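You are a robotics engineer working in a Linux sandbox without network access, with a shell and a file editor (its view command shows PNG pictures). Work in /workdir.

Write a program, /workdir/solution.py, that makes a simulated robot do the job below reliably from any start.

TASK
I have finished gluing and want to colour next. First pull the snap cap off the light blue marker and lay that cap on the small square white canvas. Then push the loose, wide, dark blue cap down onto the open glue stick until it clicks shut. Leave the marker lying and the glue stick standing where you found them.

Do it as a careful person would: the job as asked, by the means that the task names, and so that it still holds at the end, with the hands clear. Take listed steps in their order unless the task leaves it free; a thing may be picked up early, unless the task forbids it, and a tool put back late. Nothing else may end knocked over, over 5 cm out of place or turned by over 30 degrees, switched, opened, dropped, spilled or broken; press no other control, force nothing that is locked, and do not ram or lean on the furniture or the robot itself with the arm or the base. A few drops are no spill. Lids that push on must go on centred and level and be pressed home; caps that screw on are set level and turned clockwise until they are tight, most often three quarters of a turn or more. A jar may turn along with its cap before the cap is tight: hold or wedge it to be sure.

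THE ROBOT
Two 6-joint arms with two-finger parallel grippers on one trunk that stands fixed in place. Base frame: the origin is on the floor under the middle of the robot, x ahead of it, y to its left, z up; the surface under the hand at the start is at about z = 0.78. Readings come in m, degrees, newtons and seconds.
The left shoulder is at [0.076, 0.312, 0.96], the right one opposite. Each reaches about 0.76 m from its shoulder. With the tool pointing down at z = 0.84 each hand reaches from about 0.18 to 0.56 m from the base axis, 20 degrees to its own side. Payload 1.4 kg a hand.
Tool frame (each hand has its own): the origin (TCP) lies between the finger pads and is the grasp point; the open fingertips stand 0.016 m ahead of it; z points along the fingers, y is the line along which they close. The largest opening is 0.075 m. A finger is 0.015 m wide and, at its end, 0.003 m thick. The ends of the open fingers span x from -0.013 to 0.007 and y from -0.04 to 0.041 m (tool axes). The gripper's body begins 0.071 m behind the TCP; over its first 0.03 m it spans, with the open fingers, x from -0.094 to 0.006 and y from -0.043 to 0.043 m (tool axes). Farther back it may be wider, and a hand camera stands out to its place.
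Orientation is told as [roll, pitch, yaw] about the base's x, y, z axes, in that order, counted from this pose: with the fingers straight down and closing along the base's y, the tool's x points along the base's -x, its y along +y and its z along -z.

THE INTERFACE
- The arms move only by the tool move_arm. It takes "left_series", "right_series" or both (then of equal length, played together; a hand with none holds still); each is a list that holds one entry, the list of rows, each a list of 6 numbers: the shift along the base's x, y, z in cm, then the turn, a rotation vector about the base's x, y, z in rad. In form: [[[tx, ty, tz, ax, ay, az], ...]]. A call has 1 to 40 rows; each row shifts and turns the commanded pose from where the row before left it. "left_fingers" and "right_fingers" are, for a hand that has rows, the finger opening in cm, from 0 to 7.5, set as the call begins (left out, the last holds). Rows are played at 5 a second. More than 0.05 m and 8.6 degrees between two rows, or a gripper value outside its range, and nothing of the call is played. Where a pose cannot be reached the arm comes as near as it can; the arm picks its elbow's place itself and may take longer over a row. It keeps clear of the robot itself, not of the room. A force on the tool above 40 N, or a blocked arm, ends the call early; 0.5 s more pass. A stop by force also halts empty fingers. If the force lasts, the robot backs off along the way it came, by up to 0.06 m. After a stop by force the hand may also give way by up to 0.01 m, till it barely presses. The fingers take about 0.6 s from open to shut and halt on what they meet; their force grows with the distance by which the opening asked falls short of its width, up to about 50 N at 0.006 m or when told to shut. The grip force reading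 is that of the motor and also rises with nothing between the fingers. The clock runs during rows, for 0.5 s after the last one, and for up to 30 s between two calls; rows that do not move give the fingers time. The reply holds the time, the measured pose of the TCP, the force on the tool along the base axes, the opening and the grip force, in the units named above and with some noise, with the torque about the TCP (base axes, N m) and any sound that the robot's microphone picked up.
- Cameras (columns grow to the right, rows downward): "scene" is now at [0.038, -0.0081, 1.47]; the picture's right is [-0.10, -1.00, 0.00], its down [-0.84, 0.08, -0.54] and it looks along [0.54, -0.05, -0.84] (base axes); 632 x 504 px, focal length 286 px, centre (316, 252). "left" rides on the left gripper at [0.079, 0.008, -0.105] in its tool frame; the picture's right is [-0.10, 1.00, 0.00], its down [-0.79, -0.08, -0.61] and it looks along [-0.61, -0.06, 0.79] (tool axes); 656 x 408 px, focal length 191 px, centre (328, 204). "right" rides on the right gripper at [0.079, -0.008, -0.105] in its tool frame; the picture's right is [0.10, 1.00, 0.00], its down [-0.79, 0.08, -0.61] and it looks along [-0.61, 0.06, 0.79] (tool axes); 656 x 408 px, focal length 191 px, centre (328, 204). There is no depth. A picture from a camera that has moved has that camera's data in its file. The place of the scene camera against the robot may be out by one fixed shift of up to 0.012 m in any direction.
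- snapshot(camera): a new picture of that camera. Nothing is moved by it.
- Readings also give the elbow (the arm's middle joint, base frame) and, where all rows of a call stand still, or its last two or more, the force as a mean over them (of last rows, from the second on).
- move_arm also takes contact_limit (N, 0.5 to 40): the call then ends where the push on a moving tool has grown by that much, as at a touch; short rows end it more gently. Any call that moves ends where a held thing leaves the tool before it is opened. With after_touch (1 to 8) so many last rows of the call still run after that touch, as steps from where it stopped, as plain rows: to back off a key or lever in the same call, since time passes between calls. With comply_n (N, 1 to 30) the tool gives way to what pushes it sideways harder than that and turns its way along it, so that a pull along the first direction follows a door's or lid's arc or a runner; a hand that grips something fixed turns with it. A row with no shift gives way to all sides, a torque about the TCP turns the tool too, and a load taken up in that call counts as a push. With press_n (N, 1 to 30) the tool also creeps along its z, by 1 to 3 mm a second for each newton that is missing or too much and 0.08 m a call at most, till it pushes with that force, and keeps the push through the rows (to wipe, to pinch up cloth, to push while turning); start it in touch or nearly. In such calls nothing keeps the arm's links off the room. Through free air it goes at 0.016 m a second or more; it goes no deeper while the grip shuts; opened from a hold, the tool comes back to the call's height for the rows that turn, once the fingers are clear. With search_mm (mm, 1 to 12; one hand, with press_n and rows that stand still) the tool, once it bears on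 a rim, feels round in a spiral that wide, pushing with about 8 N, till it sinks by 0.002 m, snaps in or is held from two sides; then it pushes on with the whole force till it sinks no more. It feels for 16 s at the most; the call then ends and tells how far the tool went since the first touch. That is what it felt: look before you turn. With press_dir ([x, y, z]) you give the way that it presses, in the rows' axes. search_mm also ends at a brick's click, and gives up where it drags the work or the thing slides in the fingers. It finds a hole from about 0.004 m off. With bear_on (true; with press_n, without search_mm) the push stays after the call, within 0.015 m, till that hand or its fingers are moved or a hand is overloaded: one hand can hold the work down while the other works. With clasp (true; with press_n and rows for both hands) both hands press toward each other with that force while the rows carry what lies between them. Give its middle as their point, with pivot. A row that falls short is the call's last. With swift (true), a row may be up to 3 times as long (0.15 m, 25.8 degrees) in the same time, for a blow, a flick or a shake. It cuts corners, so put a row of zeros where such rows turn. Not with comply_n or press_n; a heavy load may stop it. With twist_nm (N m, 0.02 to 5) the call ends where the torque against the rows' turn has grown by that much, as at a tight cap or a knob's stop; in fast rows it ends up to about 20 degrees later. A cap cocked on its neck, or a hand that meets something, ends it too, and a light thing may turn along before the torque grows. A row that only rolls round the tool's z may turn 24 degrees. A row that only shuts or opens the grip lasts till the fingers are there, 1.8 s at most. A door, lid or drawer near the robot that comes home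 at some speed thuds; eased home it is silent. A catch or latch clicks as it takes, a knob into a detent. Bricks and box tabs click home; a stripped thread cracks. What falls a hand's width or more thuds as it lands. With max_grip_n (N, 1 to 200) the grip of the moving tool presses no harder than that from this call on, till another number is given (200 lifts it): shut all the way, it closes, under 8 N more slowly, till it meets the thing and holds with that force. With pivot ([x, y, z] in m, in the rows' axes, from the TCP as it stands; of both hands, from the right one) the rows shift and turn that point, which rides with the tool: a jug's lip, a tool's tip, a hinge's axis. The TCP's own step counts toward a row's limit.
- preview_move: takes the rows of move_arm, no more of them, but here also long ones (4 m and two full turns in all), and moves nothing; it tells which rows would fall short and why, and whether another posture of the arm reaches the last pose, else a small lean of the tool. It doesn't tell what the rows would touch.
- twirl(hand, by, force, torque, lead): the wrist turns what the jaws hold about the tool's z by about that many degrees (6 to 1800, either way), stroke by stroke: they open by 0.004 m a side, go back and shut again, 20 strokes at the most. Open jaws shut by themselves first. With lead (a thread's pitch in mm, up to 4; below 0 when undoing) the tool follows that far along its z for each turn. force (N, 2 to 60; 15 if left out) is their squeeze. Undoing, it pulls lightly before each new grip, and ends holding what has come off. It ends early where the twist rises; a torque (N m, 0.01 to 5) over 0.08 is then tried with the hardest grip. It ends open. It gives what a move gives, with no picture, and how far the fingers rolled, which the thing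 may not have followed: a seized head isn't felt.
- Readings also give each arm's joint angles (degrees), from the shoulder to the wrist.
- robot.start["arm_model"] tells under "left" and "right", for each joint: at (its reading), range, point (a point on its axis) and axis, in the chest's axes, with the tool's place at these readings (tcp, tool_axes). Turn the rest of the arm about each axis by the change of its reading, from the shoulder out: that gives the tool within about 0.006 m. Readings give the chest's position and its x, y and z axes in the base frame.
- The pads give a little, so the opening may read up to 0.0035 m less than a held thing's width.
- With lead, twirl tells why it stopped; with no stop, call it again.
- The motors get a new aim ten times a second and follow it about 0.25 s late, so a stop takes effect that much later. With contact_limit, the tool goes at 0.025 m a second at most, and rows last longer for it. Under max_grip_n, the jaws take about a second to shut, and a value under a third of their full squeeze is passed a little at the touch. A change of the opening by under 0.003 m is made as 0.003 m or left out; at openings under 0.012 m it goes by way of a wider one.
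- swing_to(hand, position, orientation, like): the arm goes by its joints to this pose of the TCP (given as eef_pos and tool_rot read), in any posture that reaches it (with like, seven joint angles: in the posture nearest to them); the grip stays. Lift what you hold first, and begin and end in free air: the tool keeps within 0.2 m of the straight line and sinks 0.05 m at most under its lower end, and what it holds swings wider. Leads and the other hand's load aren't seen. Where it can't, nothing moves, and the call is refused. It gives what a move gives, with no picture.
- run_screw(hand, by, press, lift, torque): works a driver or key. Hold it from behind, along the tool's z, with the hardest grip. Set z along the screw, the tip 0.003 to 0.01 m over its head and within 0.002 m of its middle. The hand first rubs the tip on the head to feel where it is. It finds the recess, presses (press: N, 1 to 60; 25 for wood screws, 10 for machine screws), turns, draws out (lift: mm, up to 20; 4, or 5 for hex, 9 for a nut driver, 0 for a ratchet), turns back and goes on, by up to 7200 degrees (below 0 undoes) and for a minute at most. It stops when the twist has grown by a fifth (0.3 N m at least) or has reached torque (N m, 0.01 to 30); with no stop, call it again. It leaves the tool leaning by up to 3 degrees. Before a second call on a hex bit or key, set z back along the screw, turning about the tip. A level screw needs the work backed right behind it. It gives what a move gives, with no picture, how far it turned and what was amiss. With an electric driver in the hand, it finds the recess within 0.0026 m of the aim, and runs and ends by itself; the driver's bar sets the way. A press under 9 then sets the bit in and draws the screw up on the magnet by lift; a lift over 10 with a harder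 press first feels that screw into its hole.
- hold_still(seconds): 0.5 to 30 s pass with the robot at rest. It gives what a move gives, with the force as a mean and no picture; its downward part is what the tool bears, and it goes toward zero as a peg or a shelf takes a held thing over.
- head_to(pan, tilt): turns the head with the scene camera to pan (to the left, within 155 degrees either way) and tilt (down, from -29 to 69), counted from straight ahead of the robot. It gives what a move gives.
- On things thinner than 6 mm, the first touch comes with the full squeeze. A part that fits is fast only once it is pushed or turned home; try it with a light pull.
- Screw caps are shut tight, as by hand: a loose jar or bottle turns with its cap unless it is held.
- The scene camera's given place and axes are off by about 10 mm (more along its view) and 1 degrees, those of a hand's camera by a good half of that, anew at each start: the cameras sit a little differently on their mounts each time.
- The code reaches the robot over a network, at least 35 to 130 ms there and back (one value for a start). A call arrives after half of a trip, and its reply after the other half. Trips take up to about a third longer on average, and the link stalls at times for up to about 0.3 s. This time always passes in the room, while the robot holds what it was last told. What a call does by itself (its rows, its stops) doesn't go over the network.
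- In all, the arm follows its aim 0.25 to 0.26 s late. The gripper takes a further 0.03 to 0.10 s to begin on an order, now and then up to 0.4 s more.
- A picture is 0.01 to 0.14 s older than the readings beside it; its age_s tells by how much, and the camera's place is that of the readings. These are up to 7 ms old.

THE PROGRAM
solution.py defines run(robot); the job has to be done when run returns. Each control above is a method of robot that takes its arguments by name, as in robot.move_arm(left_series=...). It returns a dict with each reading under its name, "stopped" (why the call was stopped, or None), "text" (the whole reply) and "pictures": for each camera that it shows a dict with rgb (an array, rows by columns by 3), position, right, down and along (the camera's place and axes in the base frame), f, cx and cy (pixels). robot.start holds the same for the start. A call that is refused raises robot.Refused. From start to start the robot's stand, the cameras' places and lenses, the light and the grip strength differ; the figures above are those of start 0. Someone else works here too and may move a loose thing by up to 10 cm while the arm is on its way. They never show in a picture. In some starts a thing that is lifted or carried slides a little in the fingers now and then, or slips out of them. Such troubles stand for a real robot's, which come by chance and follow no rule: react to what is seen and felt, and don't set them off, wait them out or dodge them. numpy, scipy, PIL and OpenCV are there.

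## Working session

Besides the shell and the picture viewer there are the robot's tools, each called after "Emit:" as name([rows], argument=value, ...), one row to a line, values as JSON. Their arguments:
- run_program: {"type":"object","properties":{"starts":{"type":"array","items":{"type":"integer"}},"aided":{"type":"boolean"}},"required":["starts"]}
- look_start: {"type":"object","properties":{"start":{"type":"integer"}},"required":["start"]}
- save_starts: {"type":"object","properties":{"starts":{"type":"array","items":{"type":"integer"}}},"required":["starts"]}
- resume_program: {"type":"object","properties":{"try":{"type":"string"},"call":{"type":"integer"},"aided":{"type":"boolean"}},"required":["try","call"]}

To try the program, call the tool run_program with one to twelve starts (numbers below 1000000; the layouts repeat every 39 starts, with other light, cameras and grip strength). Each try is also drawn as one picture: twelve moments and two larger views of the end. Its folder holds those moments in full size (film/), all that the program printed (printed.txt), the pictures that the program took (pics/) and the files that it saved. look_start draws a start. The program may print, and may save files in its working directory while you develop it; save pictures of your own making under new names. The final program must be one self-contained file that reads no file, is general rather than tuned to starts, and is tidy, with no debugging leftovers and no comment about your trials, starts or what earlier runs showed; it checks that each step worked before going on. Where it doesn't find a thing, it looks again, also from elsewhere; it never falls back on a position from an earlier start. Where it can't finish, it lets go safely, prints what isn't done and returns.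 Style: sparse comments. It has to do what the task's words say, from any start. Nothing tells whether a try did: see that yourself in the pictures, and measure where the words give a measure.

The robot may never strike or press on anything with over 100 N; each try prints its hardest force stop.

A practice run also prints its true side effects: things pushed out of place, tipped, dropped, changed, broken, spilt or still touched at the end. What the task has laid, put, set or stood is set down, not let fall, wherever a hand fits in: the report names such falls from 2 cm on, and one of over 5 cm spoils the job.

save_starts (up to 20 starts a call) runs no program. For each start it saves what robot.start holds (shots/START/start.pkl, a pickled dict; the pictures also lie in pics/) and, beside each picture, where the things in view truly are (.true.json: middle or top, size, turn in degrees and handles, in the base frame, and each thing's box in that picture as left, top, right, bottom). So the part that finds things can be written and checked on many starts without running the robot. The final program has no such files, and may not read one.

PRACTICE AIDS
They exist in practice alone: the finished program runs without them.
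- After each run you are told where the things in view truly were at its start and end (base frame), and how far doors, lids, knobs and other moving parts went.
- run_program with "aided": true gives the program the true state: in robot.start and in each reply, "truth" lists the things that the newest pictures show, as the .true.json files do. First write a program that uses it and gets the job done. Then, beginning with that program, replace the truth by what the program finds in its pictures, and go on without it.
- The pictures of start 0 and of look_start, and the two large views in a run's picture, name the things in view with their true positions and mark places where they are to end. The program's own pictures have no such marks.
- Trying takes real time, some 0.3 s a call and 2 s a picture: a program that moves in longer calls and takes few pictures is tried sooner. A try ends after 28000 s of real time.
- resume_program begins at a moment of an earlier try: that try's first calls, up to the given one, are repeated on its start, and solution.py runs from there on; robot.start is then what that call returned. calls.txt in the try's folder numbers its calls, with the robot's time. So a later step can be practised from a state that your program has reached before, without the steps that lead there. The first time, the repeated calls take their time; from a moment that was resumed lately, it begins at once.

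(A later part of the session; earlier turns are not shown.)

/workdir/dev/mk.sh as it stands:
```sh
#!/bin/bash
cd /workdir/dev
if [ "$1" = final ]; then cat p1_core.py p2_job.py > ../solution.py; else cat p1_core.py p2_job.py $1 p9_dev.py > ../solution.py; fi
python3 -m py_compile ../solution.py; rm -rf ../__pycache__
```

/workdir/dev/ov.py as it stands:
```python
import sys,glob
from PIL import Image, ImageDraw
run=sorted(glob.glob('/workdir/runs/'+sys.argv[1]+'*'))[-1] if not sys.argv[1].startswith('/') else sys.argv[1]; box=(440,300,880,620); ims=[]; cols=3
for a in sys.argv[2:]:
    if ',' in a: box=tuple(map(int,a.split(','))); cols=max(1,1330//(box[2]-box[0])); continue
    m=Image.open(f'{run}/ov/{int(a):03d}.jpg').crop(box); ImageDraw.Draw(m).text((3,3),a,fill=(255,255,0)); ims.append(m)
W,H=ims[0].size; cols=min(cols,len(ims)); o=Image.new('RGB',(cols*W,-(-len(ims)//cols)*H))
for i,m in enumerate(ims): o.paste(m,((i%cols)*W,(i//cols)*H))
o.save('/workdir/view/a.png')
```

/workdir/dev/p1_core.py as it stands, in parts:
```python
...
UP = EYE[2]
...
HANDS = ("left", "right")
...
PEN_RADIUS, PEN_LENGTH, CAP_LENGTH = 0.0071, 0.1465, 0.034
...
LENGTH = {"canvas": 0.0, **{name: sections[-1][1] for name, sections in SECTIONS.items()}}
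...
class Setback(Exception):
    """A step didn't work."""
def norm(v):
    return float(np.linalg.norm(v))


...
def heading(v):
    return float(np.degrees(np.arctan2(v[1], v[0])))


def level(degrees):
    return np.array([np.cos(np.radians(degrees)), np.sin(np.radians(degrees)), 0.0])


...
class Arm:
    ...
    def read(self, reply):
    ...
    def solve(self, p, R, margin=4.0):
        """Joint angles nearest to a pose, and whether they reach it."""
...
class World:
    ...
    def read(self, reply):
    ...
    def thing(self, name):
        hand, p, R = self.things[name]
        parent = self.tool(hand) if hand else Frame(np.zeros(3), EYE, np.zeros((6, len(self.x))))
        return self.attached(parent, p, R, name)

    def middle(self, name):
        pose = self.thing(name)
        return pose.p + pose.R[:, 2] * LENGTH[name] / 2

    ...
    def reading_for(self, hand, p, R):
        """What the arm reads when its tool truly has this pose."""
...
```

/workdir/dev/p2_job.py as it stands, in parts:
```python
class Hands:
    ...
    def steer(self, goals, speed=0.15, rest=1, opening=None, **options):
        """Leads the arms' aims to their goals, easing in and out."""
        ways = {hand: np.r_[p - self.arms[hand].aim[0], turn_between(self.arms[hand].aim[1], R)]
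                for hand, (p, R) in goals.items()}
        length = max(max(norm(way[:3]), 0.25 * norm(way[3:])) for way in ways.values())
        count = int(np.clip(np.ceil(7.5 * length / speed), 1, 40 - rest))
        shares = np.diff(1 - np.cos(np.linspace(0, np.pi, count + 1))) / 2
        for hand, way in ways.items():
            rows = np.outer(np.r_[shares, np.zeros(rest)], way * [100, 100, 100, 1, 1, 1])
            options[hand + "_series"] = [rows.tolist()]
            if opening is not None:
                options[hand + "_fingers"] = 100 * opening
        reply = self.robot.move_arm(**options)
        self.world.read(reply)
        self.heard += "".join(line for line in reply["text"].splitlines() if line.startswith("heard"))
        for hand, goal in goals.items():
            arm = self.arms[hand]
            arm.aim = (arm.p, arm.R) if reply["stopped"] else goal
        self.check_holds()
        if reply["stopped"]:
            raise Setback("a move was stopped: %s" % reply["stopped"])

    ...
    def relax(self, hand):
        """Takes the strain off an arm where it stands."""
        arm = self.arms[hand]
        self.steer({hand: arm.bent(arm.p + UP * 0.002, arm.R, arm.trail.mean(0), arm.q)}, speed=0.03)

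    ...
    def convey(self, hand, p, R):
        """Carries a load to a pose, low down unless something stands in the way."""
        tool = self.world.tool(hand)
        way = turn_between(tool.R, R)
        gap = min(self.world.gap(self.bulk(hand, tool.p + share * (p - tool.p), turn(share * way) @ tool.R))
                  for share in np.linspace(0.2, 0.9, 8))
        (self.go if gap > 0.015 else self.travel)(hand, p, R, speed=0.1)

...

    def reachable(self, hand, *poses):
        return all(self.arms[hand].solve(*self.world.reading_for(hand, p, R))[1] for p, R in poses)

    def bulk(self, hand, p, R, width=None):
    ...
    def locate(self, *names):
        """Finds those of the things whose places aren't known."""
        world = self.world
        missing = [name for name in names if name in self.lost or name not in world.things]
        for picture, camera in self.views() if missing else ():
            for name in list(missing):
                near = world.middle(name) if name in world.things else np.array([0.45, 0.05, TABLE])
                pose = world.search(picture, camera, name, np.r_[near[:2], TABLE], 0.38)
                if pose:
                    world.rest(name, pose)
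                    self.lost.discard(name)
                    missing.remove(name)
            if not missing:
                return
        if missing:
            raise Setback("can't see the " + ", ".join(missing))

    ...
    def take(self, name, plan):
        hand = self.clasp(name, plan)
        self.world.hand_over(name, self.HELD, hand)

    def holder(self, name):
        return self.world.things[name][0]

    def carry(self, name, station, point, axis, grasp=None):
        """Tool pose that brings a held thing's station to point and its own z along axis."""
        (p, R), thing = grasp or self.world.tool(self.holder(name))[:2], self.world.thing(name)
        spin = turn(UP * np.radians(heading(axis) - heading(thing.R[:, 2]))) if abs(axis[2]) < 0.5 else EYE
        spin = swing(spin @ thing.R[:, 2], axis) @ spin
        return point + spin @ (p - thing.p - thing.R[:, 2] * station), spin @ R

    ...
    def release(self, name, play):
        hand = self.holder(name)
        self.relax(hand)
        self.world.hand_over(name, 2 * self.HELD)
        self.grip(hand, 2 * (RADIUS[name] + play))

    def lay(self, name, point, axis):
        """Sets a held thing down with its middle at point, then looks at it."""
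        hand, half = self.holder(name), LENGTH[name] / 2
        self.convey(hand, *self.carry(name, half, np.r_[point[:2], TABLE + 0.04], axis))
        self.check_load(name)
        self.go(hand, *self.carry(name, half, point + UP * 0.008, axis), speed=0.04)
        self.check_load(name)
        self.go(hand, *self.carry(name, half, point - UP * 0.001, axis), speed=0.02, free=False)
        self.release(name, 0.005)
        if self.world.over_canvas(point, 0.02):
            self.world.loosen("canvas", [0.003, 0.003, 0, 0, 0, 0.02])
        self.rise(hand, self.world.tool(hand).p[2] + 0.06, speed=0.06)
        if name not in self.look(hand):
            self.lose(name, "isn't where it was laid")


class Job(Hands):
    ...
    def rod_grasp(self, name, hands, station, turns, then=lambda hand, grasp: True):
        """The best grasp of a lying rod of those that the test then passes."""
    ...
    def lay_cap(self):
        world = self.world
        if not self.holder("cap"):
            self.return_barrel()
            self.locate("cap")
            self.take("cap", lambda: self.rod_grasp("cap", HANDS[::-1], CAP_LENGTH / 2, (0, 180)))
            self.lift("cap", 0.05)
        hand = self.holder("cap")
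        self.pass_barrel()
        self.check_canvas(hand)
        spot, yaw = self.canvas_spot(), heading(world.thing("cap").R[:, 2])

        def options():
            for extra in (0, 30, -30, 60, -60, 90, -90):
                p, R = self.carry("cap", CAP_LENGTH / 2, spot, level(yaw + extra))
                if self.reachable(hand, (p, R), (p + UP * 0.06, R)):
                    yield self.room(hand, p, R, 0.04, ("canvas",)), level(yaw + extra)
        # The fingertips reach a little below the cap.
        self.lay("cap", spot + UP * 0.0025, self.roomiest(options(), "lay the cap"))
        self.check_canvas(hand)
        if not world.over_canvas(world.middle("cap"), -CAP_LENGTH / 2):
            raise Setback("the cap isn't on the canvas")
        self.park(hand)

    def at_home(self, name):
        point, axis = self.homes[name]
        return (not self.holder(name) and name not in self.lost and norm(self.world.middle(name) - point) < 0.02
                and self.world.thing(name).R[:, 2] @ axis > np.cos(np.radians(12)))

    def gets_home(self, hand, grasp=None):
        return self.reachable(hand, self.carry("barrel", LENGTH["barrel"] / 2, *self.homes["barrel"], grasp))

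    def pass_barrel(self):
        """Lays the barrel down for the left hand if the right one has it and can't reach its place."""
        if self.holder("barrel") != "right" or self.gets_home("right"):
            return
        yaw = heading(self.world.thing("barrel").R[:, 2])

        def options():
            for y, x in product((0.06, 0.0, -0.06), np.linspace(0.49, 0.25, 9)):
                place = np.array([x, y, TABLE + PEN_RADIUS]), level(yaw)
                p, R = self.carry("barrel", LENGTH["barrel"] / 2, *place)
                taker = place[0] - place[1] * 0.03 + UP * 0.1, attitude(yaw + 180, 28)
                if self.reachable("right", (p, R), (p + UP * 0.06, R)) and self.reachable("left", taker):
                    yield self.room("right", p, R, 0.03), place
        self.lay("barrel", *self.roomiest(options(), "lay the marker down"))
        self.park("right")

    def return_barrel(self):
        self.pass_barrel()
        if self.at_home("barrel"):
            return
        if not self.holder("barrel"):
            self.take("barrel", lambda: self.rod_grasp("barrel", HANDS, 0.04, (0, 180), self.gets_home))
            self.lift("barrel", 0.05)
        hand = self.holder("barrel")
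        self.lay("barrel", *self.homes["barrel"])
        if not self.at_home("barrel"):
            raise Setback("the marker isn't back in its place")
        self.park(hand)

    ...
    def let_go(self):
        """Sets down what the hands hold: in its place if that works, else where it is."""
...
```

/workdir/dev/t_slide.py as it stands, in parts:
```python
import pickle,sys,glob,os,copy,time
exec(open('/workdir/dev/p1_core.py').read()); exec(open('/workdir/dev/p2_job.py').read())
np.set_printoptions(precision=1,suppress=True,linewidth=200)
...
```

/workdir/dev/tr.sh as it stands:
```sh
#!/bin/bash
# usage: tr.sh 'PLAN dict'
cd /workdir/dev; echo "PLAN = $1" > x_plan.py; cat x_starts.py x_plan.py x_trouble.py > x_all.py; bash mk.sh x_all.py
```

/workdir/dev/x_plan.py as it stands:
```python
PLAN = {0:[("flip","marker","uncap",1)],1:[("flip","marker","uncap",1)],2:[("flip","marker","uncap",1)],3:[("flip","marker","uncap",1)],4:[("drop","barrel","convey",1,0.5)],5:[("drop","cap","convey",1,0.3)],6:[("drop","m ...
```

Emit:
run_program(starts=[0,1,2,3,4,5,6,7])

```text
start 0: the program ran to its end; ended at 393 s after 229 calls; force stops 0; side effects: none; picture: runs/019_start0/film.png
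truly, at the start (base frame, m): marker middle [0.466, 0.25, 0.787], turned -90.0 degrees; glue stick middle [0.46, -0.02, 0.823], turned -90.0 degrees; glue stick cap middle [0.47, -0.1, 0.793], turned -90.0 degrees; small canvas middle [0.34, 0.12, 0.788], turned -90.0 degrees; ink bottle cap middle [0.568, 0.021, 0.829], turned -140.0 degrees; ink bottle middle [0.568, 0.021, 0.806], turned -140.0 degrees; marker cap middle [0.526, 0.25, 0.787], turned -90.0 degrees; burnisher middle [0.618, 0.555, 0.783], turned -3.0 degrees
truly, at the end (base frame, m): marker middle [0.477, 0.249, 0.788], turned 90.0 degrees; glue stick middle [0.46, -0.02, 0.823], turned -90.0 degrees; marker cap middle [0.338, 0.121, 0.803], turned 0.0 degrees; small canvas middle [0.34, 0.12, 0.788], turned -90.0 degrees; glue stick cap middle [0.46, -0.02, 0.863], turned -83.0 degrees
truly, parts that move: press platen slides from 0 (shut) to 41 (open) mm: 0 at the start, 0 to 0 on the way, 0 at the end; screw handle turns from 0 (shut) to 360 (open) degrees: 0 at the start, 0 to 0 on the way, 0 at the end
Done.

start 1: the program ran to its end; ended at 404 s after 244 calls; force stops 0; side effects: none; picture: runs/019_start1/film.png
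truly, at the start (base frame, m): marker middle [0.566, 0.2, 0.787], turned -90.0 degrees; glue stick middle [0.56, -0.07, 0.823], turned -90.0 degrees; small canvas middle [0.44, 0.07, 0.788], turned -90.0 degrees; glue stick cap middle [0.57, -0.15, 0.793], turned -90.0 degrees
truly, at the end (base frame, m): marker middle [0.571, 0.199, 0.788], turned 90.0 degrees; glue stick middle [0.559, -0.071, 0.823], turned -90.0 degrees; marker cap middle [0.44, 0.072, 0.803], turned 0.0 degrees; small canvas middle [0.44, 0.07, 0.788], turned -90.0 degrees; glue stick cap middle [0.559, -0.071, 0.863], turned -81.0 degrees
truly, parts that move: press platen slides from 0 (shut) to 41 (open) mm: 0 at the start, 0 to 0 on the way, 0 at the end; screw handle turns from 0 (shut) to 360 (open) degrees: 0 at the start, 0 to 0 on the way, 0 at the end
Done.

start 2: the program ran to its end; ended at 368 s after 213 calls; force stops 0; side effects: none; picture: runs/019_start2/film.png
truly, at the start (base frame, m): marker middle [0.466, 0.2, 0.787], turned -90.0 degrees; glue stick middle [0.46, -0.07, 0.823], turned -90.0 degrees; glue stick cap middle [0.47, -0.15, 0.793], turned -90.0 degrees; small canvas middle [0.34, 0.07, 0.788], turned -90.0 degrees; ink bottle cap middle [0.568, -0.029, 0.829], turned -140.0 degrees; ink bottle middle [0.568, -0.029, 0.806], turned -140.0 degrees; burnisher middle [0.618, 0.505, 0.783], turned -3.0 degrees; marker cap middle [0.526, 0.2, 0.787], turned -90.0 degrees; marker middle [0.663, -0.021, 0.787], turned -73.0 degrees
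truly, at the end (base frame, m): marker middle [0.475, 0.208, 0.788], turned 91.0 degrees; glue stick middle [0.46, -0.07, 0.823], turned -90.0 degrees; marker cap middle [0.341, 0.069, 0.803], turned 0.0 degrees; small canvas middle [0.341, 0.07, 0.788], turned -90.0 degrees; glue stick cap middle [0.46, -0.07, 0.863], turned -80.0 degrees
truly, parts that move: press platen slides from 0 (shut) to 41 (open) mm: 0 at the start, 0 to 0 on the way, 0 at the end; screw handle turns from 0 (shut) to 360 (open) degrees: 0 at the start, 0 to 0 on the way, 0 at the end
Done.

start 3: the program ran to its end; ended at 428 s after 228 calls; force stops 0; side effects: marker sky on the floor; marker sky was pushed out of place; marker sky was dropped, not set down; picture: runs/019_start3/film.png
truly, at the start (base frame, m): marker middle [0.516, 0.2, 0.787], turned -90.0 degrees; glue stick middle [0.51, -0.07, 0.823], turned -90.0 degrees; small canvas middle [0.39, 0.07, 0.788], turned -90.0 degrees; glue stick cap middle [0.52, -0.15, 0.793], turned -90.0 degrees; ink bottle cap middle [0.618, -0.028, 0.829], turned -140.0 degrees; ink bottle middle [0.618, -0.028, 0.806], turned -140.0 degrees
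truly, at the end (base frame, m): marker middle [0.592, -0.752, 0.007], turned 35.0 degrees; glue stick middle [0.51, -0.07, 0.823], turned -90.0 degrees; marker cap middle [0.389, 0.071, 0.803], turned 0.0 degrees; small canvas middle [0.39, 0.07, 0.788], turned -90.0 degrees; glue stick cap middle [0.52, -0.15, 0.793], turned -90.0 degrees
truly, parts that move: press platen slides from 0 (shut) to 41 (open) mm: 0 at the start, 0 to 0 on the way, 0 at the end; screw handle turns from 0 (shut) to 360 (open) degrees: 0 at the start, 0 to 0 on the way, 0 at the end
Setback: the barrel isn't where it was laid
Setback: can't see the barrel
Setback: can't see the barrel
Setback: can't see the barrel
Setback: can't see the barrel
Setback: can't see the barrel
Not done: putting the marker back; capping the glue stick

start 4: the program ran to its end; ended at 264 s after 172 calls; force stops 0; side effects: none; picture: runs/019_start4/film.png
truly, at the start (base frame, m): marker middle [0.466, 0.25, 0.787], turned -90.0 degrees; glue stick middle [0.46, -0.02, 0.823], turned -90.0 degrees; glue stick cap middle [0.47, -0.1, 0.793], turned -90.0 degrees; small canvas middle [0.34, 0.12, 0.788], turned -90.0 degrees; ink bottle cap middle [0.568, 0.021, 0.829], turned -140.0 degrees; ink bottle middle [0.568, 0.021, 0.806], turned -140.0 degrees; marker cap middle [0.526, 0.25, 0.787], turned -90.0 degrees; burnisher middle [0.618, 0.555, 0.783], turned -3.0 degrees
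truly, at the end (base frame, m): marker middle [0.461, 0.25, 0.787], turned -89.0 degrees; glue stick middle [0.459, -0.02, 0.823], turned -90.0 degrees; marker cap middle [0.341, 0.123, 0.803], turned 178.0 degrees; small canvas middle [0.341, 0.12, 0.788], turned -90.0 degrees; glue stick cap middle [0.459, -0.02, 0.863], turned -80.0 degrees
truly, parts that move: press platen slides from 0 (shut) to 41 (open) mm: 0 at the start, 0 to 0 on the way, 0 at the end; screw handle turns from 0 (shut) to 360 (open) degrees: 0 at the start, 0 to 0 on the way, 0 at the end
Setback: the barrel slipped out
Done.

start 5: the program ran to its end; ended at 286 s after 175 calls; force stops 0; side effects: none; picture: runs/019_start5/film.png
truly, at the start (base frame, m): marker middle [0.566, 0.2, 0.787], turned -90.0 degrees; glue stick middle [0.56, -0.07, 0.823], turned -90.0 degrees; small canvas middle [0.44, 0.07, 0.788], turned -90.0 degrees; glue stick cap middle [0.57, -0.15, 0.793], turned -90.0 degrees; ink bottle cap middle [0.668, -0.029, 0.829], turned -140.0 degrees; ink bottle middle [0.668, -0.029, 0.806], turned -140.0 degrees
truly, at the end (base frame, m): marker middle [0.576, 0.197, 0.788], turned -91.0 degrees; glue stick middle [0.561, -0.07, 0.823], turned -90.0 degrees; marker cap middle [0.443, 0.071, 0.803], turned -173.0 degrees; small canvas middle [0.441, 0.07, 0.788], turned -90.0 degrees; glue stick cap middle [0.561, -0.07, 0.863], turned -81.0 degrees
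truly, parts that move: press platen slides from 0 (shut) to 41 (open) mm: 0 at the start, 0 to 0 on the way, 0 at the end; screw handle turns from 0 (shut) to 360 (open) degrees: 0 at the start, 0 to 0 on the way, 0 at the end
Setback: the cap slipped out
Done.

start 6: the program ran to its end; ended at 245 s after 152 calls; force stops 0; side effects: none; picture: runs/019_start6/film.png
truly, at the start (base frame, m): marker middle [0.466, 0.2, 0.787], turned -90.0 degrees; glue stick middle [0.46, -0.07, 0.823], turned -90.0 degrees; glue stick cap middle [0.47, -0.15, 0.793], turned -90.0 degrees; small canvas middle [0.34, 0.07, 0.788], turned -90.0 degrees; ink bottle cap middle [0.568, -0.029, 0.829], turned -140.0 degrees; ink bottle middle [0.568, -0.029, 0.806], turned -140.0 degrees; burnisher middle [0.618, 0.505, 0.783], turned -3.0 degrees; marker cap middle [0.526, 0.2, 0.787], turned -90.0 degrees
truly, at the end (base frame, m): marker middle [0.467, 0.2, 0.787], turned -90.0 degrees; glue stick middle [0.46, -0.07, 0.823], turned -90.0 degrees; marker cap middle [0.341, 0.071, 0.803], turned 179.0 degrees; small canvas middle [0.34, 0.07, 0.788], turned -90.0 degrees; glue stick cap middle [0.46, -0.07, 0.863], turned -80.0 degrees
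truly, parts that move: press platen slides from 0 (shut) to 41 (open) mm: 0 at the start, 0 to 0 on the way, 0 at the end; screw handle turns from 0 (shut) to 360 (open) degrees: 0 at the start, 0 to 0 on the way, 0 at the end
Setback: the marker slipped out
Done.

start 7: the program ran to its end; ended at 216 s after 133 calls; force stops 0; side effects: none; picture: runs/019_start7/film.png
truly, at the start (base frame, m): marker middle [0.516, 0.2, 0.787], turned -90.0 degrees; glue stick middle [0.51, -0.07, 0.823], turned -90.0 degrees; glue stick cap middle [0.52, -0.15, 0.793], turned -90.0 degrees; small canvas middle [0.39, 0.07, 0.788], turned -90.0 degrees; ink bottle cap middle [0.618, -0.029, 0.829], turned -140.0 degrees; ink bottle middle [0.618, -0.029, 0.806], turned -140.0 degrees
truly, at the end (base frame, m): marker middle [0.518, 0.195, 0.787], turned -91.0 degrees; glue stick middle [0.51, -0.07, 0.823], turned -90.0 degrees; marker cap middle [0.389, 0.071, 0.803], turned 179.0 degrees; small canvas middle [0.39, 0.07, 0.788], turned -90.0 degrees; glue stick cap middle [0.51, -0.07, 0.863], turned -81.0 degrees
truly, parts that move: press platen slides from 0 (shut) to 41 (open) mm: 0 at the start, 0 to 0 on the way, 0 at the end; screw handle turns from 0 (shut) to 360 (open) degrees: 0 at the start, 0 to 0 on the way, 0 at the end
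Setback: the lid slipped out
Done.
```

```bash
cd /workdir; grep -A32 'heard: pop' runs/019_start3/log.txt | cut -c1-220; echo;  grep -A14 'heard: pop' runs/019_start1/log.txt | cut -c1-220; python3 dev/ov.py 019_start3 240,100,1100,760 $(grep -A12 'heard: pop' runs/019_start3/log.txt | grep ' look r' | cut -d' ' -f1 | head -3)
```

```text
111 t204 pull<uncap l tcp [393.0 218.9 833.3] lag [ 3 -3  0] Fz-1 w13.8  heard: pop
111 t204 pull<uncap r tcp [389.0  27.5 816.2] lag [ 0  1 -5] Fz0 w13.5  heard: pop
112 scene
113 t207 convey<lay<pass_barrel<lay_cap r tcp [282.7  12.2 825.9] lag [ 0 -3 -4] Fz-0 w13.5  miss [ 1.6 -2.6 -1.6] 0.4
114 look r barrel,canvas dtool [ 0.1 -0.2  1.6] 0.5 barrel@r[282.8  57.5 820.1] cap@l[393.7 218.8 822.2]
115 t209 lay<pass_barrel<lay_cap r tcp [280.7  13.5 800.7] lag [ 3 -1  4] Fz1 w13.5  miss [-0.8 -0.9 -1.2] 0.1
116 look r barrel,canvas dtool [-0.4  0.3  0.3] 0.2 barrel@r[278.7  59.1 794.3] cap@l[393.7 218.8 822.1]
117 t212 lay<pass_barrel<lay_cap r tcp [279.8  14.7 797.7] lag [ 0  0 10] Fz6 w13.5  miss [-1.4 -0.0  4.9] 0.2
118 t213 relax<release<lay<pass_barrel< r tcp [280.1  15.3 798.3] lag [-1 -1 -2] Fz0 w13.5 
119 t215 grip<release<lay<pass_barrel<l r tcp [279.6  14.6 797.8] lag [-1 -2 -2] Fz-0 w24.6  heard: thud, thud
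120 t218 rise<lay<pass_barrel<lay_cap r tcp [278.2  14.3 859.5] lag [-3 -5 -6] Fz-3 w24.6  miss [-1.4 -0.3  1.7] 0.2
121 look r canvas dtool [ 0.6 -0.4  0.9] 0.1 cap@l[393.6 219.6 822.0]
   !! SETBACK the barrel isn't where it was laid
122 t219 relax<free_hands r tcp [278.0  13.4 861.0] lag [-1 -3 -3] Fz-1 w24.6 
123 t221 grip<free_hands r tcp [278.1  13.3 861.1] lag [-1 -3 -2] Fz-0 w45.6 
124 t222 rise<park<free_hands r tcp [278.3  13.4 916.1] lag [-3 -2 -7] Fz-2 w45.6  miss [0.3 0.1 1.1] 0.1
125 t227 park<free_hands r tcp [ 233.8 -341.4  990.3] lag [ 0  0 -2] Fz-3 w74.5 
126 look l canvas,lid,stick dtool [-0.0 -0.2  1.2] 0.1 cap@l[393.4 219.5 822.8]
127 t231 convey<lay<lay_cap l tcp [393.6  73.0 832.0] lag [0 2 2] Fz0 w13.8  miss [3.2 1.7 0.9] 0.5
128 look l canvas,lid,stick dtool [0.1 0.2 0.2] 0.1 cap@l[394.1  72.7 821.0]
129 t233 lay<lay_cap l tcp [392.3  70.1 827.8] lag [ 4 -1  7] Fz2 w13.8  miss [ 2.0 -1.3  3.1] 0.6
130 look l canvas,lid,stick dtool [-0.1  0.3 -0.0] 0.1 cap@l[392.6  69.8 816.6]
131 t234 lay<lay_cap l tcp [389.8  72.0 816.4] lag [3 0 6] Fz2 w13.8  miss [-0.5  0.7  0.6] 0.4
132 t236 relax<release<lay<lay_cap l tcp [389.0  72.5 816.3] lag [ 0  2 -3] Fz-1 w13.8 
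133 t238 grip<release<lay<lay_cap l tcp [389.2  72.8 816.3] lag [ 0  1 -3] Fz-1 w23.8 
134 t240 rise<lay<lay_cap l tcp [389.3  71.9 877.6] lag [-2  1 -7] Fz-2 w23.8  miss [ 0.1 -1.0  1.3] 0.3
135 look l canvas,cap,lid,stick dtool [-0.1 -0.9  0.0] 0.1
136 look l canvas,cap,lid,stick dtool [-0.1  0.0 -0.0] 0.0
137 t242 rise<park<lay_cap l tcp [391.3  71.3 916.5] lag [ 0  1 -7] Fz-3 w23.8  miss [2.1 0.4 1.5] 0.2
138 t247 park<lay_cap l tcp [233.2 358.0 987.9] lag [ 1 -2 -3] Fz-2 w75.1 
140 scene
142 scene
144 scene
145 t255 travel<views<locate<clasp<take r tcp [ 438.2 -204.1  957.7] lag [-2 -3  3] Fz-2 w74.5  miss [ 0.1 -3.3  1.5] 0.6

112 t201 pull<uncap l tcp [449.2 212.0 831.0] lag [ 2 -4  2] Fz-0 w13.8  heard: pop
112 t201 pull<uncap r tcp [437.8  18.1 815.4] lag [-1  2 -5] Fz0 w13.6  heard: pop
113 scene
114 t204 convey<lay<pass_barrel<lay_cap r tcp [344.8  12.7 829.7] lag [ 1 -2 -4] Fz-1 w13.6  miss [ 2.9 -2.1  2.2] 0.2
115 look r barrel,canvas dtool [ 0.3 -0.4  0.1] 0.2 barrel@r[344.6  57.4 821.1] cap@l[449.3 208.0 819.9]
116 t207 lay<pass_barrel<lay_cap r tcp [341.9  14.1 801.0] lag [3 1 6] Fz1 w13.6  miss [-0.7 -0.7 -1.8] 0.4
117 look r barrel,canvas dtool [-0.2  0.3  0.6] 0.1 barrel@r[338.9  59.5 793.8] cap@l[449.1 207.9 819.8]
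118 t209 lay<pass_barrel<lay_cap r tcp [341.1  14.3 797.5] lag [ 2  1 11] Fz4 w13.6  miss [-1.6 -0.5  3.8] 0.4
119 t211 relax<release<lay<pass_barrel< r tcp [340.6  13.8 797.9] lag [-1 -1 -2] Fz0 w13.6 
120 t212 grip<release<lay<pass_barrel<l r tcp [340.7  14.3 798.2] lag [-1 -1 -2] Fz-1 w24.4 
121 t215 rise<lay<pass_barrel<lay_cap r tcp [341.0  14.7 859.0] lag [-3 -2 -8] Fz-2 w24.4  miss [0.2 0.4 0.9] 0.3
122 look r barrel,canvas dtool [-1.3  0.7  0.3] 0.1 canvas[443.7  64.6 779.8] cap@l[446.9 209.3 819.6]
123 t217 rise<park<pass_barrel<lay_cap r tcp [340.1  15.6 915.7] lag [-1 -2 -8] Fz-2 w24.4  miss [0.4 0.3 0.7] 0.0
124 t222 park<pass_barrel<lay_cap r tcp [ 229.1 -340.3  988.8] lag [-1  1 -2] Fz-1 w74.8 
125 look l barrel,canvas dtool [ 1.6 -1.2  0.7] 0.1 barrel[338.0  59.2 788.3] cap@l[448.2 208.2 820.1]
126 t225 convey<lay<lay_cap l tcp [442.1  70.7 831.3] lag [-3  0  3] Fz0 w13.8  miss [-1.6  3.3  0.2] 0.9
```

View /workdir/runs/019_start3/film.png

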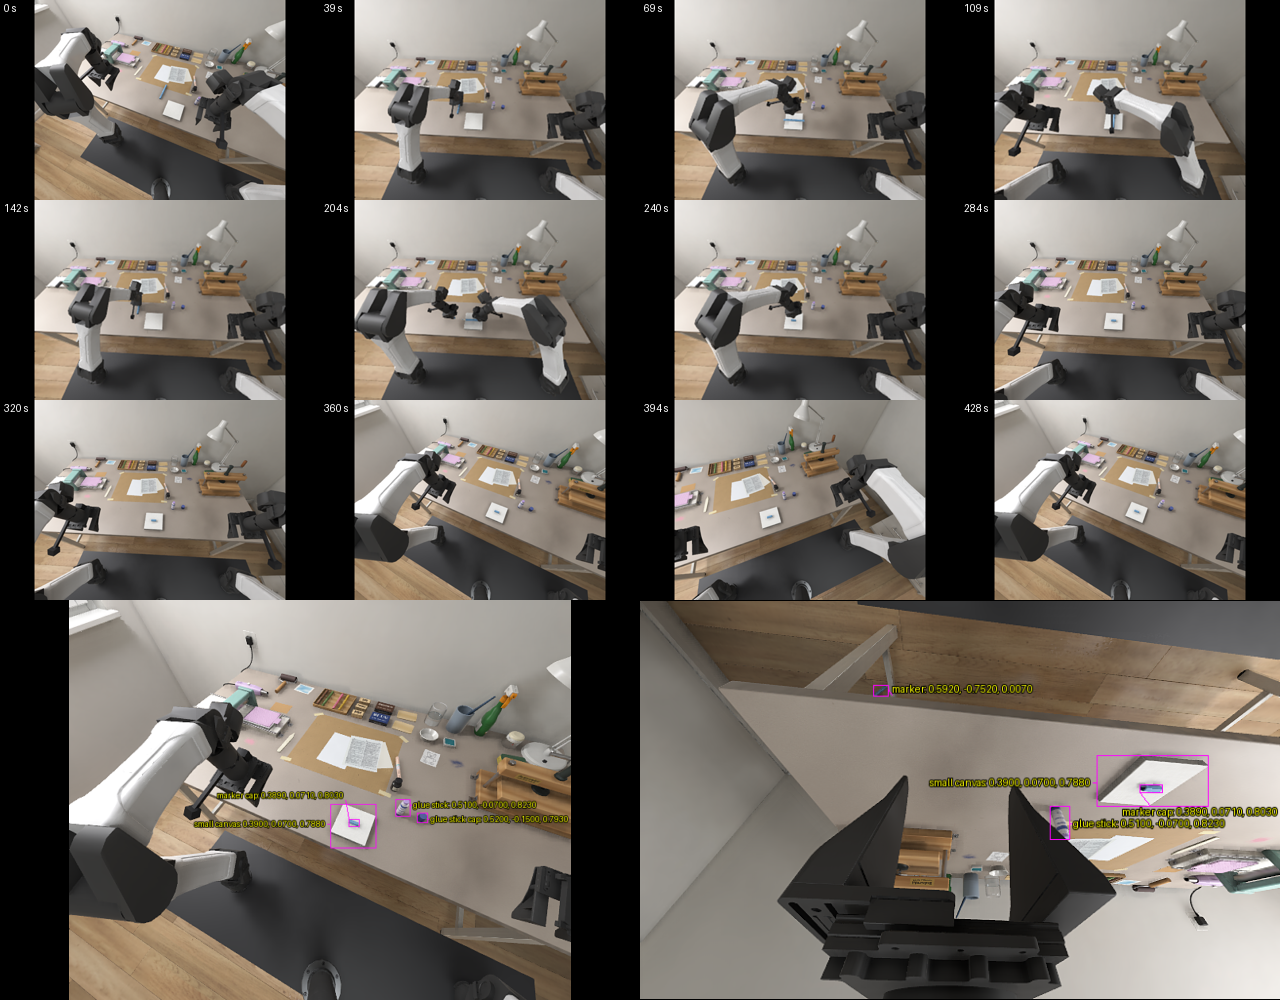

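```bash
cd /workdir; python3 - <<'E'
s=open('dev/p2_job.py').read()
old=s[s.index('        yaw = heading(self.world.thing("barrel").R[:, 2])\n'):s.index('                p, R = self.carry("barrel", LENGTH["barrel"] / 2, *place)')]
new='''        yaw, canvas = heading(self.world.thing("barrel").R[:, 2]), self.world.middle("canvas")

        def options():
            for x, y in product((0, -0.03, 0.03), (-0.16, -0.19, -0.22)):
                place = canvas + [x, y, PEN_RADIUS], level(yaw)
'''
s=s.replace(old,new)
s=s.replace('''"""Lays the barrel down for the left hand if the right one has it and can't reach its place."""''','''"""Lays the barrel beside the canvas for the left hand if the right one can't reach its place."""''')
open('dev/p2_job.py','w').write(s)
E
bash dev/tr.sh '{0:[("flip","marker","uncap",1)],1:[("flip","marker","uncap",1)],2:[("flip","marker","uncap",1)],3:[("flip","marker","uncap",1)]}'
```

```text
(no output)
```

Emit:
run_program(starts=[0,1,2,3])

```text
start 0: the program ran to its end; ended at 426 s after 242 calls; force stops 0; side effects: none; picture: runs/020_start0/film.png
truly, at the start (base frame, m): marker middle [0.466, 0.25, 0.787], turned -90.0 degrees; glue stick middle [0.46, -0.02, 0.823], turned -90.0 degrees; glue stick cap middle [0.47, -0.1, 0.793], turned -90.0 degrees; small canvas middle [0.34, 0.12, 0.788], turned -90.0 degrees; ink bottle cap middle [0.568, 0.021, 0.829], turned -140.0 degrees; ink bottle middle [0.568, 0.021, 0.806], turned -140.0 degrees; marker cap middle [0.526, 0.25, 0.787], turned -90.0 degrees; burnisher middle [0.618, 0.555, 0.783], turned -3.0 degrees
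truly, at the end (base frame, m): marker middle [0.464, 0.251, 0.788], turned -90.0 degrees; glue stick middle [0.459, -0.021, 0.823], turned -90.0 degrees; marker cap middle [0.326, 0.115, 0.803], turned -134.0 degrees; small canvas middle [0.325, 0.113, 0.788], turned -87.0 degrees; glue stick cap middle [0.459, -0.021, 0.863], turned -81.0 degrees
truly, parts that move: press platen slides from 0 (shut) to 41 (open) mm: 0 at the start, 0 to 0 on the way, 0 at the end; screw handle turns from 0 (shut) to 360 (open) degrees: 0 at the start, 0 to 0 on the way, 0 at the end
Setback: the marker slipped out
Done.

start 1: the program ran to its end; ended at 362 s after 202 calls; force stops 0; side effects: marker sky on the floor; marker sky was pushed out of place; marker sky was dropped, not set down; picture: runs/020_start1/film.png
truly, at the start (base frame, m): marker middle [0.566, 0.2, 0.787], turned -90.0 degrees; glue stick middle [0.56, -0.07, 0.823], turned -90.0 degrees; small canvas middle [0.44, 0.07, 0.788], turned -90.0 degrees; glue stick cap middle [0.57, -0.15, 0.793], turned -90.0 degrees
truly, at the end (base frame, m): glue stick middle [0.56, -0.07, 0.823], turned -90.0 degrees; marker cap middle [0.449, 0.218, 0.787], turned 1.0 degrees; small canvas middle [0.442, 0.07, 0.788], turned -90.0 degrees; glue stick cap middle [0.57, -0.15, 0.793], turned -90.0 degrees
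Setback: the marker slipped out
Setback: no room or reach to lay the marker down
Setback: no room or reach to lay the marker down
Setback: no room or reach to lay the marker down
Setback: the barrel isn't where it was laid
Setback: can't see the barrel
Setback: can't see the barrel
Not done: laying the cap on the canvas; putting the marker back; capping the glue stick

start 2: the program ran to its end; ended at 362 s after 207 calls; force stops 0; side effects: none; picture: runs/020_start2/film.png
truly, at the start (base frame, m): marker middle [0.466, 0.2, 0.787], turned -90.0 degrees; glue stick middle [0.46, -0.07, 0.823], turned -90.0 degrees; glue stick cap middle [0.47, -0.15, 0.793], turned -90.0 degrees; small canvas middle [0.34, 0.07, 0.788], turned -90.0 degrees; ink bottle cap middle [0.568, -0.029, 0.829], turned -140.0 degrees; ink bottle middle [0.568, -0.029, 0.806], turned -140.0 degrees; burnisher middle [0.618, 0.505, 0.783], turned -3.0 degrees; marker cap middle [0.526, 0.2, 0.787], turned -90.0 degrees; marker middle [0.663, -0.021, 0.787], turned -73.0 degrees
truly, at the end (base frame, m): marker middle [0.471, 0.204, 0.787], turned 91.0 degrees; glue stick middle [0.46, -0.07, 0.823], turned -90.0 degrees; marker cap middle [0.339, 0.069, 0.803], turned 0.0 degrees; small canvas middle [0.34, 0.07, 0.788], turned -90.0 degrees; glue stick cap middle [0.46, -0.07, 0.863], turned -79.0 degrees
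truly, parts that move: press platen slides from 0 (shut) to 41 (open) mm: 0 at the start, 0 to 0 on the way, 0 at the end; screw handle turns from 0 (shut) to 360 (open) degrees: 0 at the start, 0 to 0 on the way, 0 at the end
Done.

start 3: the program ran to its end; ended at 444 s after 259 calls; force stops 0; side effects: none; picture: runs/020_start3/film.png
truly, at the start (base frame, m): marker middle [0.516, 0.2, 0.787], turned -90.0 degrees; glue stick middle [0.51, -0.07, 0.823], turned -90.0 degrees; small canvas middle [0.39, 0.07, 0.788], turned -90.0 degrees; glue stick cap middle [0.52, -0.15, 0.793], turned -90.0 degrees; ink bottle cap middle [0.618, -0.028, 0.829], turned -140.0 degrees; ink bottle middle [0.618, -0.028, 0.806], turned -140.0 degrees
truly, at the end (base frame, m): marker middle [0.519, 0.201, 0.788], turned 90.0 degrees; glue stick middle [0.508, -0.071, 0.823], turned -91.0 degrees; marker cap middle [0.39, 0.07, 0.803], turned 0.0 degrees; small canvas middle [0.39, 0.07, 0.788], turned -90.0 degrees; glue stick cap middle [0.508, -0.071, 0.863], turned -81.0 degrees
truly, parts that move: press platen slides from 0 (shut) to 41 (open) mm: 0 at the start, 0 to 0 on the way, 0 at the end; screw handle turns from 0 (shut) to 360 (open) degrees: 0 at the start, 0 to 0 on the way, 0 at the end
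Done.
```

```bash
cd /workdir; for s in 0 1; do grep -B9 -A3 'slipped out' runs/020_start$s/log.txt | cut -c1-250; echo; done; grep -A30 'heard: pop' runs/020_start1/log.txt | cut -c1-250
```

```text
89 t162 approach<clasp<take<uncap l tcp [416.4 250.4 828.6] lag [ 2 -1  4] Fz1 w46.0  miss [-0.1 -0.5  0.3] 0.3
90 look l marker,stick dtool [-0.4  0.5  0.4] 0.1
91 t165 approach<clasp<take<uncap l tcp [417.4 250.8 806.1] lag [3 0 3] Fz1 w46.0  miss [ 1.0 -0.0 -0.3] 0.3
92 look l marker,stick dtool [-0.7  0.1  0.4] 0.1
93 t167 approach<clasp<take<uncap l tcp [416.3 251.2 797.9] lag [3 0 3] Fz3 w46.0  miss [ 0.2  0.2 -0.4] 0.3
94 look l marker,stick dtool [-0.2 -0.1  0.1] 0.1
95 t171 grip<clasp<take<uncap l tcp [416.3 251.0 798.0] lag [ 3 -1  3] Fz3 w13.7 
96 t173 rise<lift<uncap l tcp [418.1 251.1 828.8] lag [-2  1 -8] Fz-4 w13.7  miss [ 1.8  0.1 -1.2] 0.2
97 look l marker,stick dtool [-0.8 -0.2 -0.1] 0.1 marker@l[472.7 256.2 815.7]
   !! SETBACK the marker slipped out
98 t180 convey<uncap l tcp [352.5 232.7 831.6] lag [ 8  1 -2] Fz-0 w0.0 stopped in row 25 (left hand): the held thing left the tool; the commanded pose is now the measured one stopped in row 25 (left hand): the held thing left the tool; the commanded
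99 t181 relax<free_hands l tcp [352.7 232.8 831.9] lag [-1  0 -3] Fz-2 w0.0 
100 t183 grip<free_hands l tcp [352.7 232.7 832.0] lag [-1  0 -3] Fz-1 w46.4 

90 t167 approach<clasp<take<uncap l tcp [516.2 195.2 829.2] lag [1 0 8] Fz2 w45.6  miss [-1.3  1.4  0.8] 0.3
91 look l canvas,lid,marker,stick dtool [ 0.3 -0.3  0.9] 0.2
92 t169 approach<clasp<take<uncap l tcp [518.8 194.4 805.5] lag [3 1 7] Fz1 w45.6  miss [ 1.2  1.0 -0.9] 0.2
93 look l canvas,lid,marker,stick dtool [-0.2 -0.3  0.0] 0.1
94 t171 approach<clasp<take<uncap l tcp [517.6 193.4 796.8] lag [3 1 6] Fz1 w45.6  miss [-0.2  0.3 -1.6] 0.3
95 look l canvas,lid,marker,stick dtool [ 0.6 -0.2  0.6] 0.1
96 t173 grip<clasp<take<uncap l tcp [519.4 193.0 797.1] lag [4 0 6] Fz2 w13.8 
97 t175 rise<lift<uncap l tcp [519.9 193.6 828.7] lag [ -3   3 -10] Fz-2 w13.6  miss [ 0.5  0.6 -1.3] 0.1
98 look l canvas,lid,marker,stick dtool [-0.6 -0.6  0.3] 0.1 marker@l[572.1 194.3 816.1]
   !! SETBACK the marker slipped out
99 t180 convey<uncap l tcp [483.2 179.9 832.1] lag [38 11  1] Fz-0 w0.0 stopped in row 16 (left hand): the held thing left the tool; the commanded pose is now the measured one stopped in row 16 (left hand): the held thing left the tool; the commanded
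100 t181 relax<free_hands l tcp [483.3 179.5 832.2] lag [ 0  0 -3] Fz-0 w0.0 
101 t183 grip<free_hands l tcp [483.4 179.6 832.2] lag [ 0  0 -3] Fz-1 w45.8 

138 t239 pull<uncap l tcp [451.2 213.1 829.9] lag [ 2 -1  1] Fz-1 w13.8  heard: pop
138 t239 pull<uncap r tcp [447.0  25.9 832.1] lag [ 1  2 -6] Fz-1 w13.6  heard: pop
139 scene
   !! SETBACK no room or reach to lay the marker down
   !! SETBACK no room or reach to lay the marker down
   !! SETBACK no room or reach to lay the marker down
140 t242 rise<travel<convey<lay<let_go r tcp [447.8  24.1 915.2] lag [ -2  -2 -11] Fz-3 w13.6  miss [ 0.8 -1.8  0.2] 0.3
141 t244 travel<convey<lay<let_go r tcp [486.0  58.4 934.4] lag [-150 -135   31] Fz-0 w13.4  right hand out of reach, approached as far as the arm can: row 9 (row 9: the arm can't take that pose from this posture; short by 0.005 m and 2.0 degrees) mi
142 t245 travel<convey<lay<let_go r tcp [487.3  58.5 921.3] lag [-149 -134  106] Fz-2 w13.4  right hand out of reach, approached as far as the arm can: row 2 (row 2: the arm can't take that pose from this posture; short by 0.003 m and 1.0 degrees) mi
143 look r  dtool [0.0 0.0 0.0] 0.0 barrel@r[475.9 102.5 914.4] cap@l[451.6 213.5 819.5]
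144 t248 lay<let_go r tcp [485.0  56.3 910.7] lag [-151 -135  119] Fz-6 w13.4  right hand out of reach, approached as far as the arm can: row 3 (row 3: the arm can't take that pose from this posture; short by 0.003 m and 1.0 degrees) miss [-152.4 -13
145 look r canvas dtool [-7.6 -0.2 -2.5] 0.3 canvas[447.3  67.2 779.9] barrel@r[465.4 100.0 900.9] cap@l[453.1 215.2 819.4]
146 t250 lay<let_go r tcp [472.7  52.2 893.2] lag [-161 -139  111] Fz-4 w13.4  right hand out of reach, approached as far as the arm can: row 5 (row 5: the arm can't take that pose from this posture; short by 0.005 m and 1.0 degrees) miss [-164.6 -14
147 t259 relax<release<lay<let_go r tcp [ 326.7  -80.2 1034.8] lag [-154 -135  132] Fz1 w13.4 
148 t260 grip<release<lay<let_go r tcp [ 324.8  -81.0 1034.5] lag [-156 -136  131] Fz0 w24.4  heard: thud, thud, thud
149 t265 rise<lay<let_go r tcp [ 250.2 -147.2 1126.8] lag [-76 -67  30] Fz-2 w24.4  right hand out of reach, approached as far as the arm can: row 20 (row 20: joint 4 at its end (1 is at the shoulder); short by 0.013 m and 3.0 degrees) miss [-74.6 -6
150 look r canvas,lid,stick dtool [-2.2 -0.2 -4.1] 0.3 cap@l[452.3 215.2 818.9]
   !! SETBACK the barrel isn't where it was laid
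151 t266 convey<lay<let_go l tcp [450.9 217.6 828.8] lag [-2  1 -3] Fz0 w13.8  miss [-1.1  2.3 -1.7] 0.7
152 look l canvas dtool [ 0.1 -0.3  0.8] 0.1 cap@l[451.2 217.3 819.1]
153 t268 lay<let_go l tcp [454.5 214.5 805.5] lag [3 1 4] Fz1 w13.8  miss [ 2.4 -0.8 -0.0] 0.8
154 look l canvas dtool [ 0.3 -0.0  0.3] 0.0 cap@l[455.1 214.4 795.4]
155 t270 lay<let_go l tcp [454.0 213.3 799.3] lag [3 0 7] Fz3 w13.8  miss [ 2.0 -2.0  2.7] 0.6
156 t272 relax<release<lay<let_go l tcp [454.3 213.3 799.4] lag [-1  0 -3] Fz-1 w13.8 
157 t273 grip<release<lay<let_go l tcp [454.3 213.2 799.4] lag [-1  0 -3] Fz-1 w23.8 
158 t276 rise<lay<let_go l tcp [455.0 213.4 860.0] lag [-2  0 -7] Fz-3 w23.8  miss [0.7 0.2 0.5] 0.2
159 look l canvas,cap,stick dtool [-0.5 -1.1  0.9] 0.1 canvas[446.2  65.2 779.9] stick[562.9 -76.7 822.9] cap[454.9 213.9 791.5]
160 t277 relax<free_hands<let_go r tcp [ 245.7 -150.6 1127.1] lag [-1 -2  1] Fz-1 w24.4  right hand out of reach, approached as far as the arm can: row 3 (row 3: joint 4 at its end (1 is at the shoulder); short by 0.007 m and 1.0 degrees)
161 t279 grip<free_hands<let_go r tcp [ 245.7 -150.6 1127.1] lag [-1 -2  1] Fz-1 w46.4 
162 t282 park<free_hands<let_go r tcp [ 228.3 -346.9  998.0] lag [-2 -3  6] Fz2 w75.0 
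163 t283 relax<free_hands<let_go l tcp [454.3 212.7 861.3] lag [-2  0 -4] Fz-2 w23.8 
164 t285 grip<free_hands<let_go l tcp [454.8 213.3 862.2] lag [-2  0 -3] Fz-1 w45.8 
```

```bash
cd /workdir; grep -l 'out of reach' runs/01[2678]*/log.txt; python3 - <<'E'
s=open('dev/p2_job.py').read()
a=s.index('    def gets_home(self, hand, grasp=None):'); b=s.index('    def return_barrel(self):')
s=s[:a]+s[b:]
s=s.replace('''    def return_barrel(self):
        self.pass_barrel()
        if self.at_home("barrel"):
            return
        if not self.holder("barrel"):
            self.take("barrel", lambda: self.rod_grasp("barrel", HANDS, 0.04, (0, 180), self.gets_home))
''','''    def return_barrel(self):
        def gets_home(hand, grasp):
            return self.reachable(hand, self.carry("barrel", LENGTH["barrel"] / 2, *self.homes["barrel"], grasp))
        if self.at_home("barrel"):
            return
        if not self.holder("barrel"):
            self.take("barrel", lambda: self.rod_grasp("barrel", HANDS, 0.04, (0, 180), gets_home))
''')
s=s.replace('''        hand = self.holder("cap")
        self.pass_barrel()
''','''        hand = self.holder("cap")
''')
s=s.replace('''        world = self.world
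        if not self.holder("cap"):
            self.return_barrel()
''','''        world = self.world
        if self.holder("barrel") == "right":
            self.let_go()
        if not self.holder("cap"):
            self.return_barrel()
''')
s=s.replace('''    def reachable(self, hand, *poses):
        return all(self.arms[hand].solve(*self.world.reading_for(hand, p, R))[1] for p, R in poses)
''','''    def reachable(self, hand, *poses, margin=4.0):
        return all(self.arms[hand].solve(*self.world.reading_for(hand, p, R), margin)[1] for p, R in poses)
''')
s=s.replace('''        hand, half = self.holder(name), LENGTH[name] / 2
        self.convey(hand,''','''        hand, half = self.holder(name), LENGTH[name] / 2
        if not self.reachable(hand, self.carry(name, half, point, axis), margin=0):
            raise Setback("the place for the %s is out of reach" % name)
        self.convey(hand,''')
s=s.replace('''point - UP * 0.001, axis), speed=0.02, free=False)
        self.release(name, 0.005)
''','''point - UP * 0.001, axis), speed=0.02, free=False)
        if self.world.middle(name)[2] > point[2] + 0.016:
            self.relax(hand)
            raise Setback("the %s doesn't come down" % name)
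        self.release(name, 0.005)
''')
s=s.replace('''            arm = self.arms[hand]
            arm.aim = (arm.p, arm.R) if reply["stopped"] else goal
''','''            arm = self.arms[hand]
            short = hand + " hand out of reach" in reply["text"] and norm(arm.p - goal[0]) > 0.02
            arm.aim = (arm.p, arm.R) if reply["stopped"] or short else goal
''')
open('dev/p2_job.py','w').write(s)
E
bash dev/tr.sh '{0:[("flip","marker","uncap",1)],1:[("flip","marker","uncap",1)],2:[("flip","marker","uncap",1)],3:[("flip","marker","uncap",1)]}'
```

```text
runs/017_start1/log.txt
runs/017_start2/log.txt
runs/017_start3/log.txt
```

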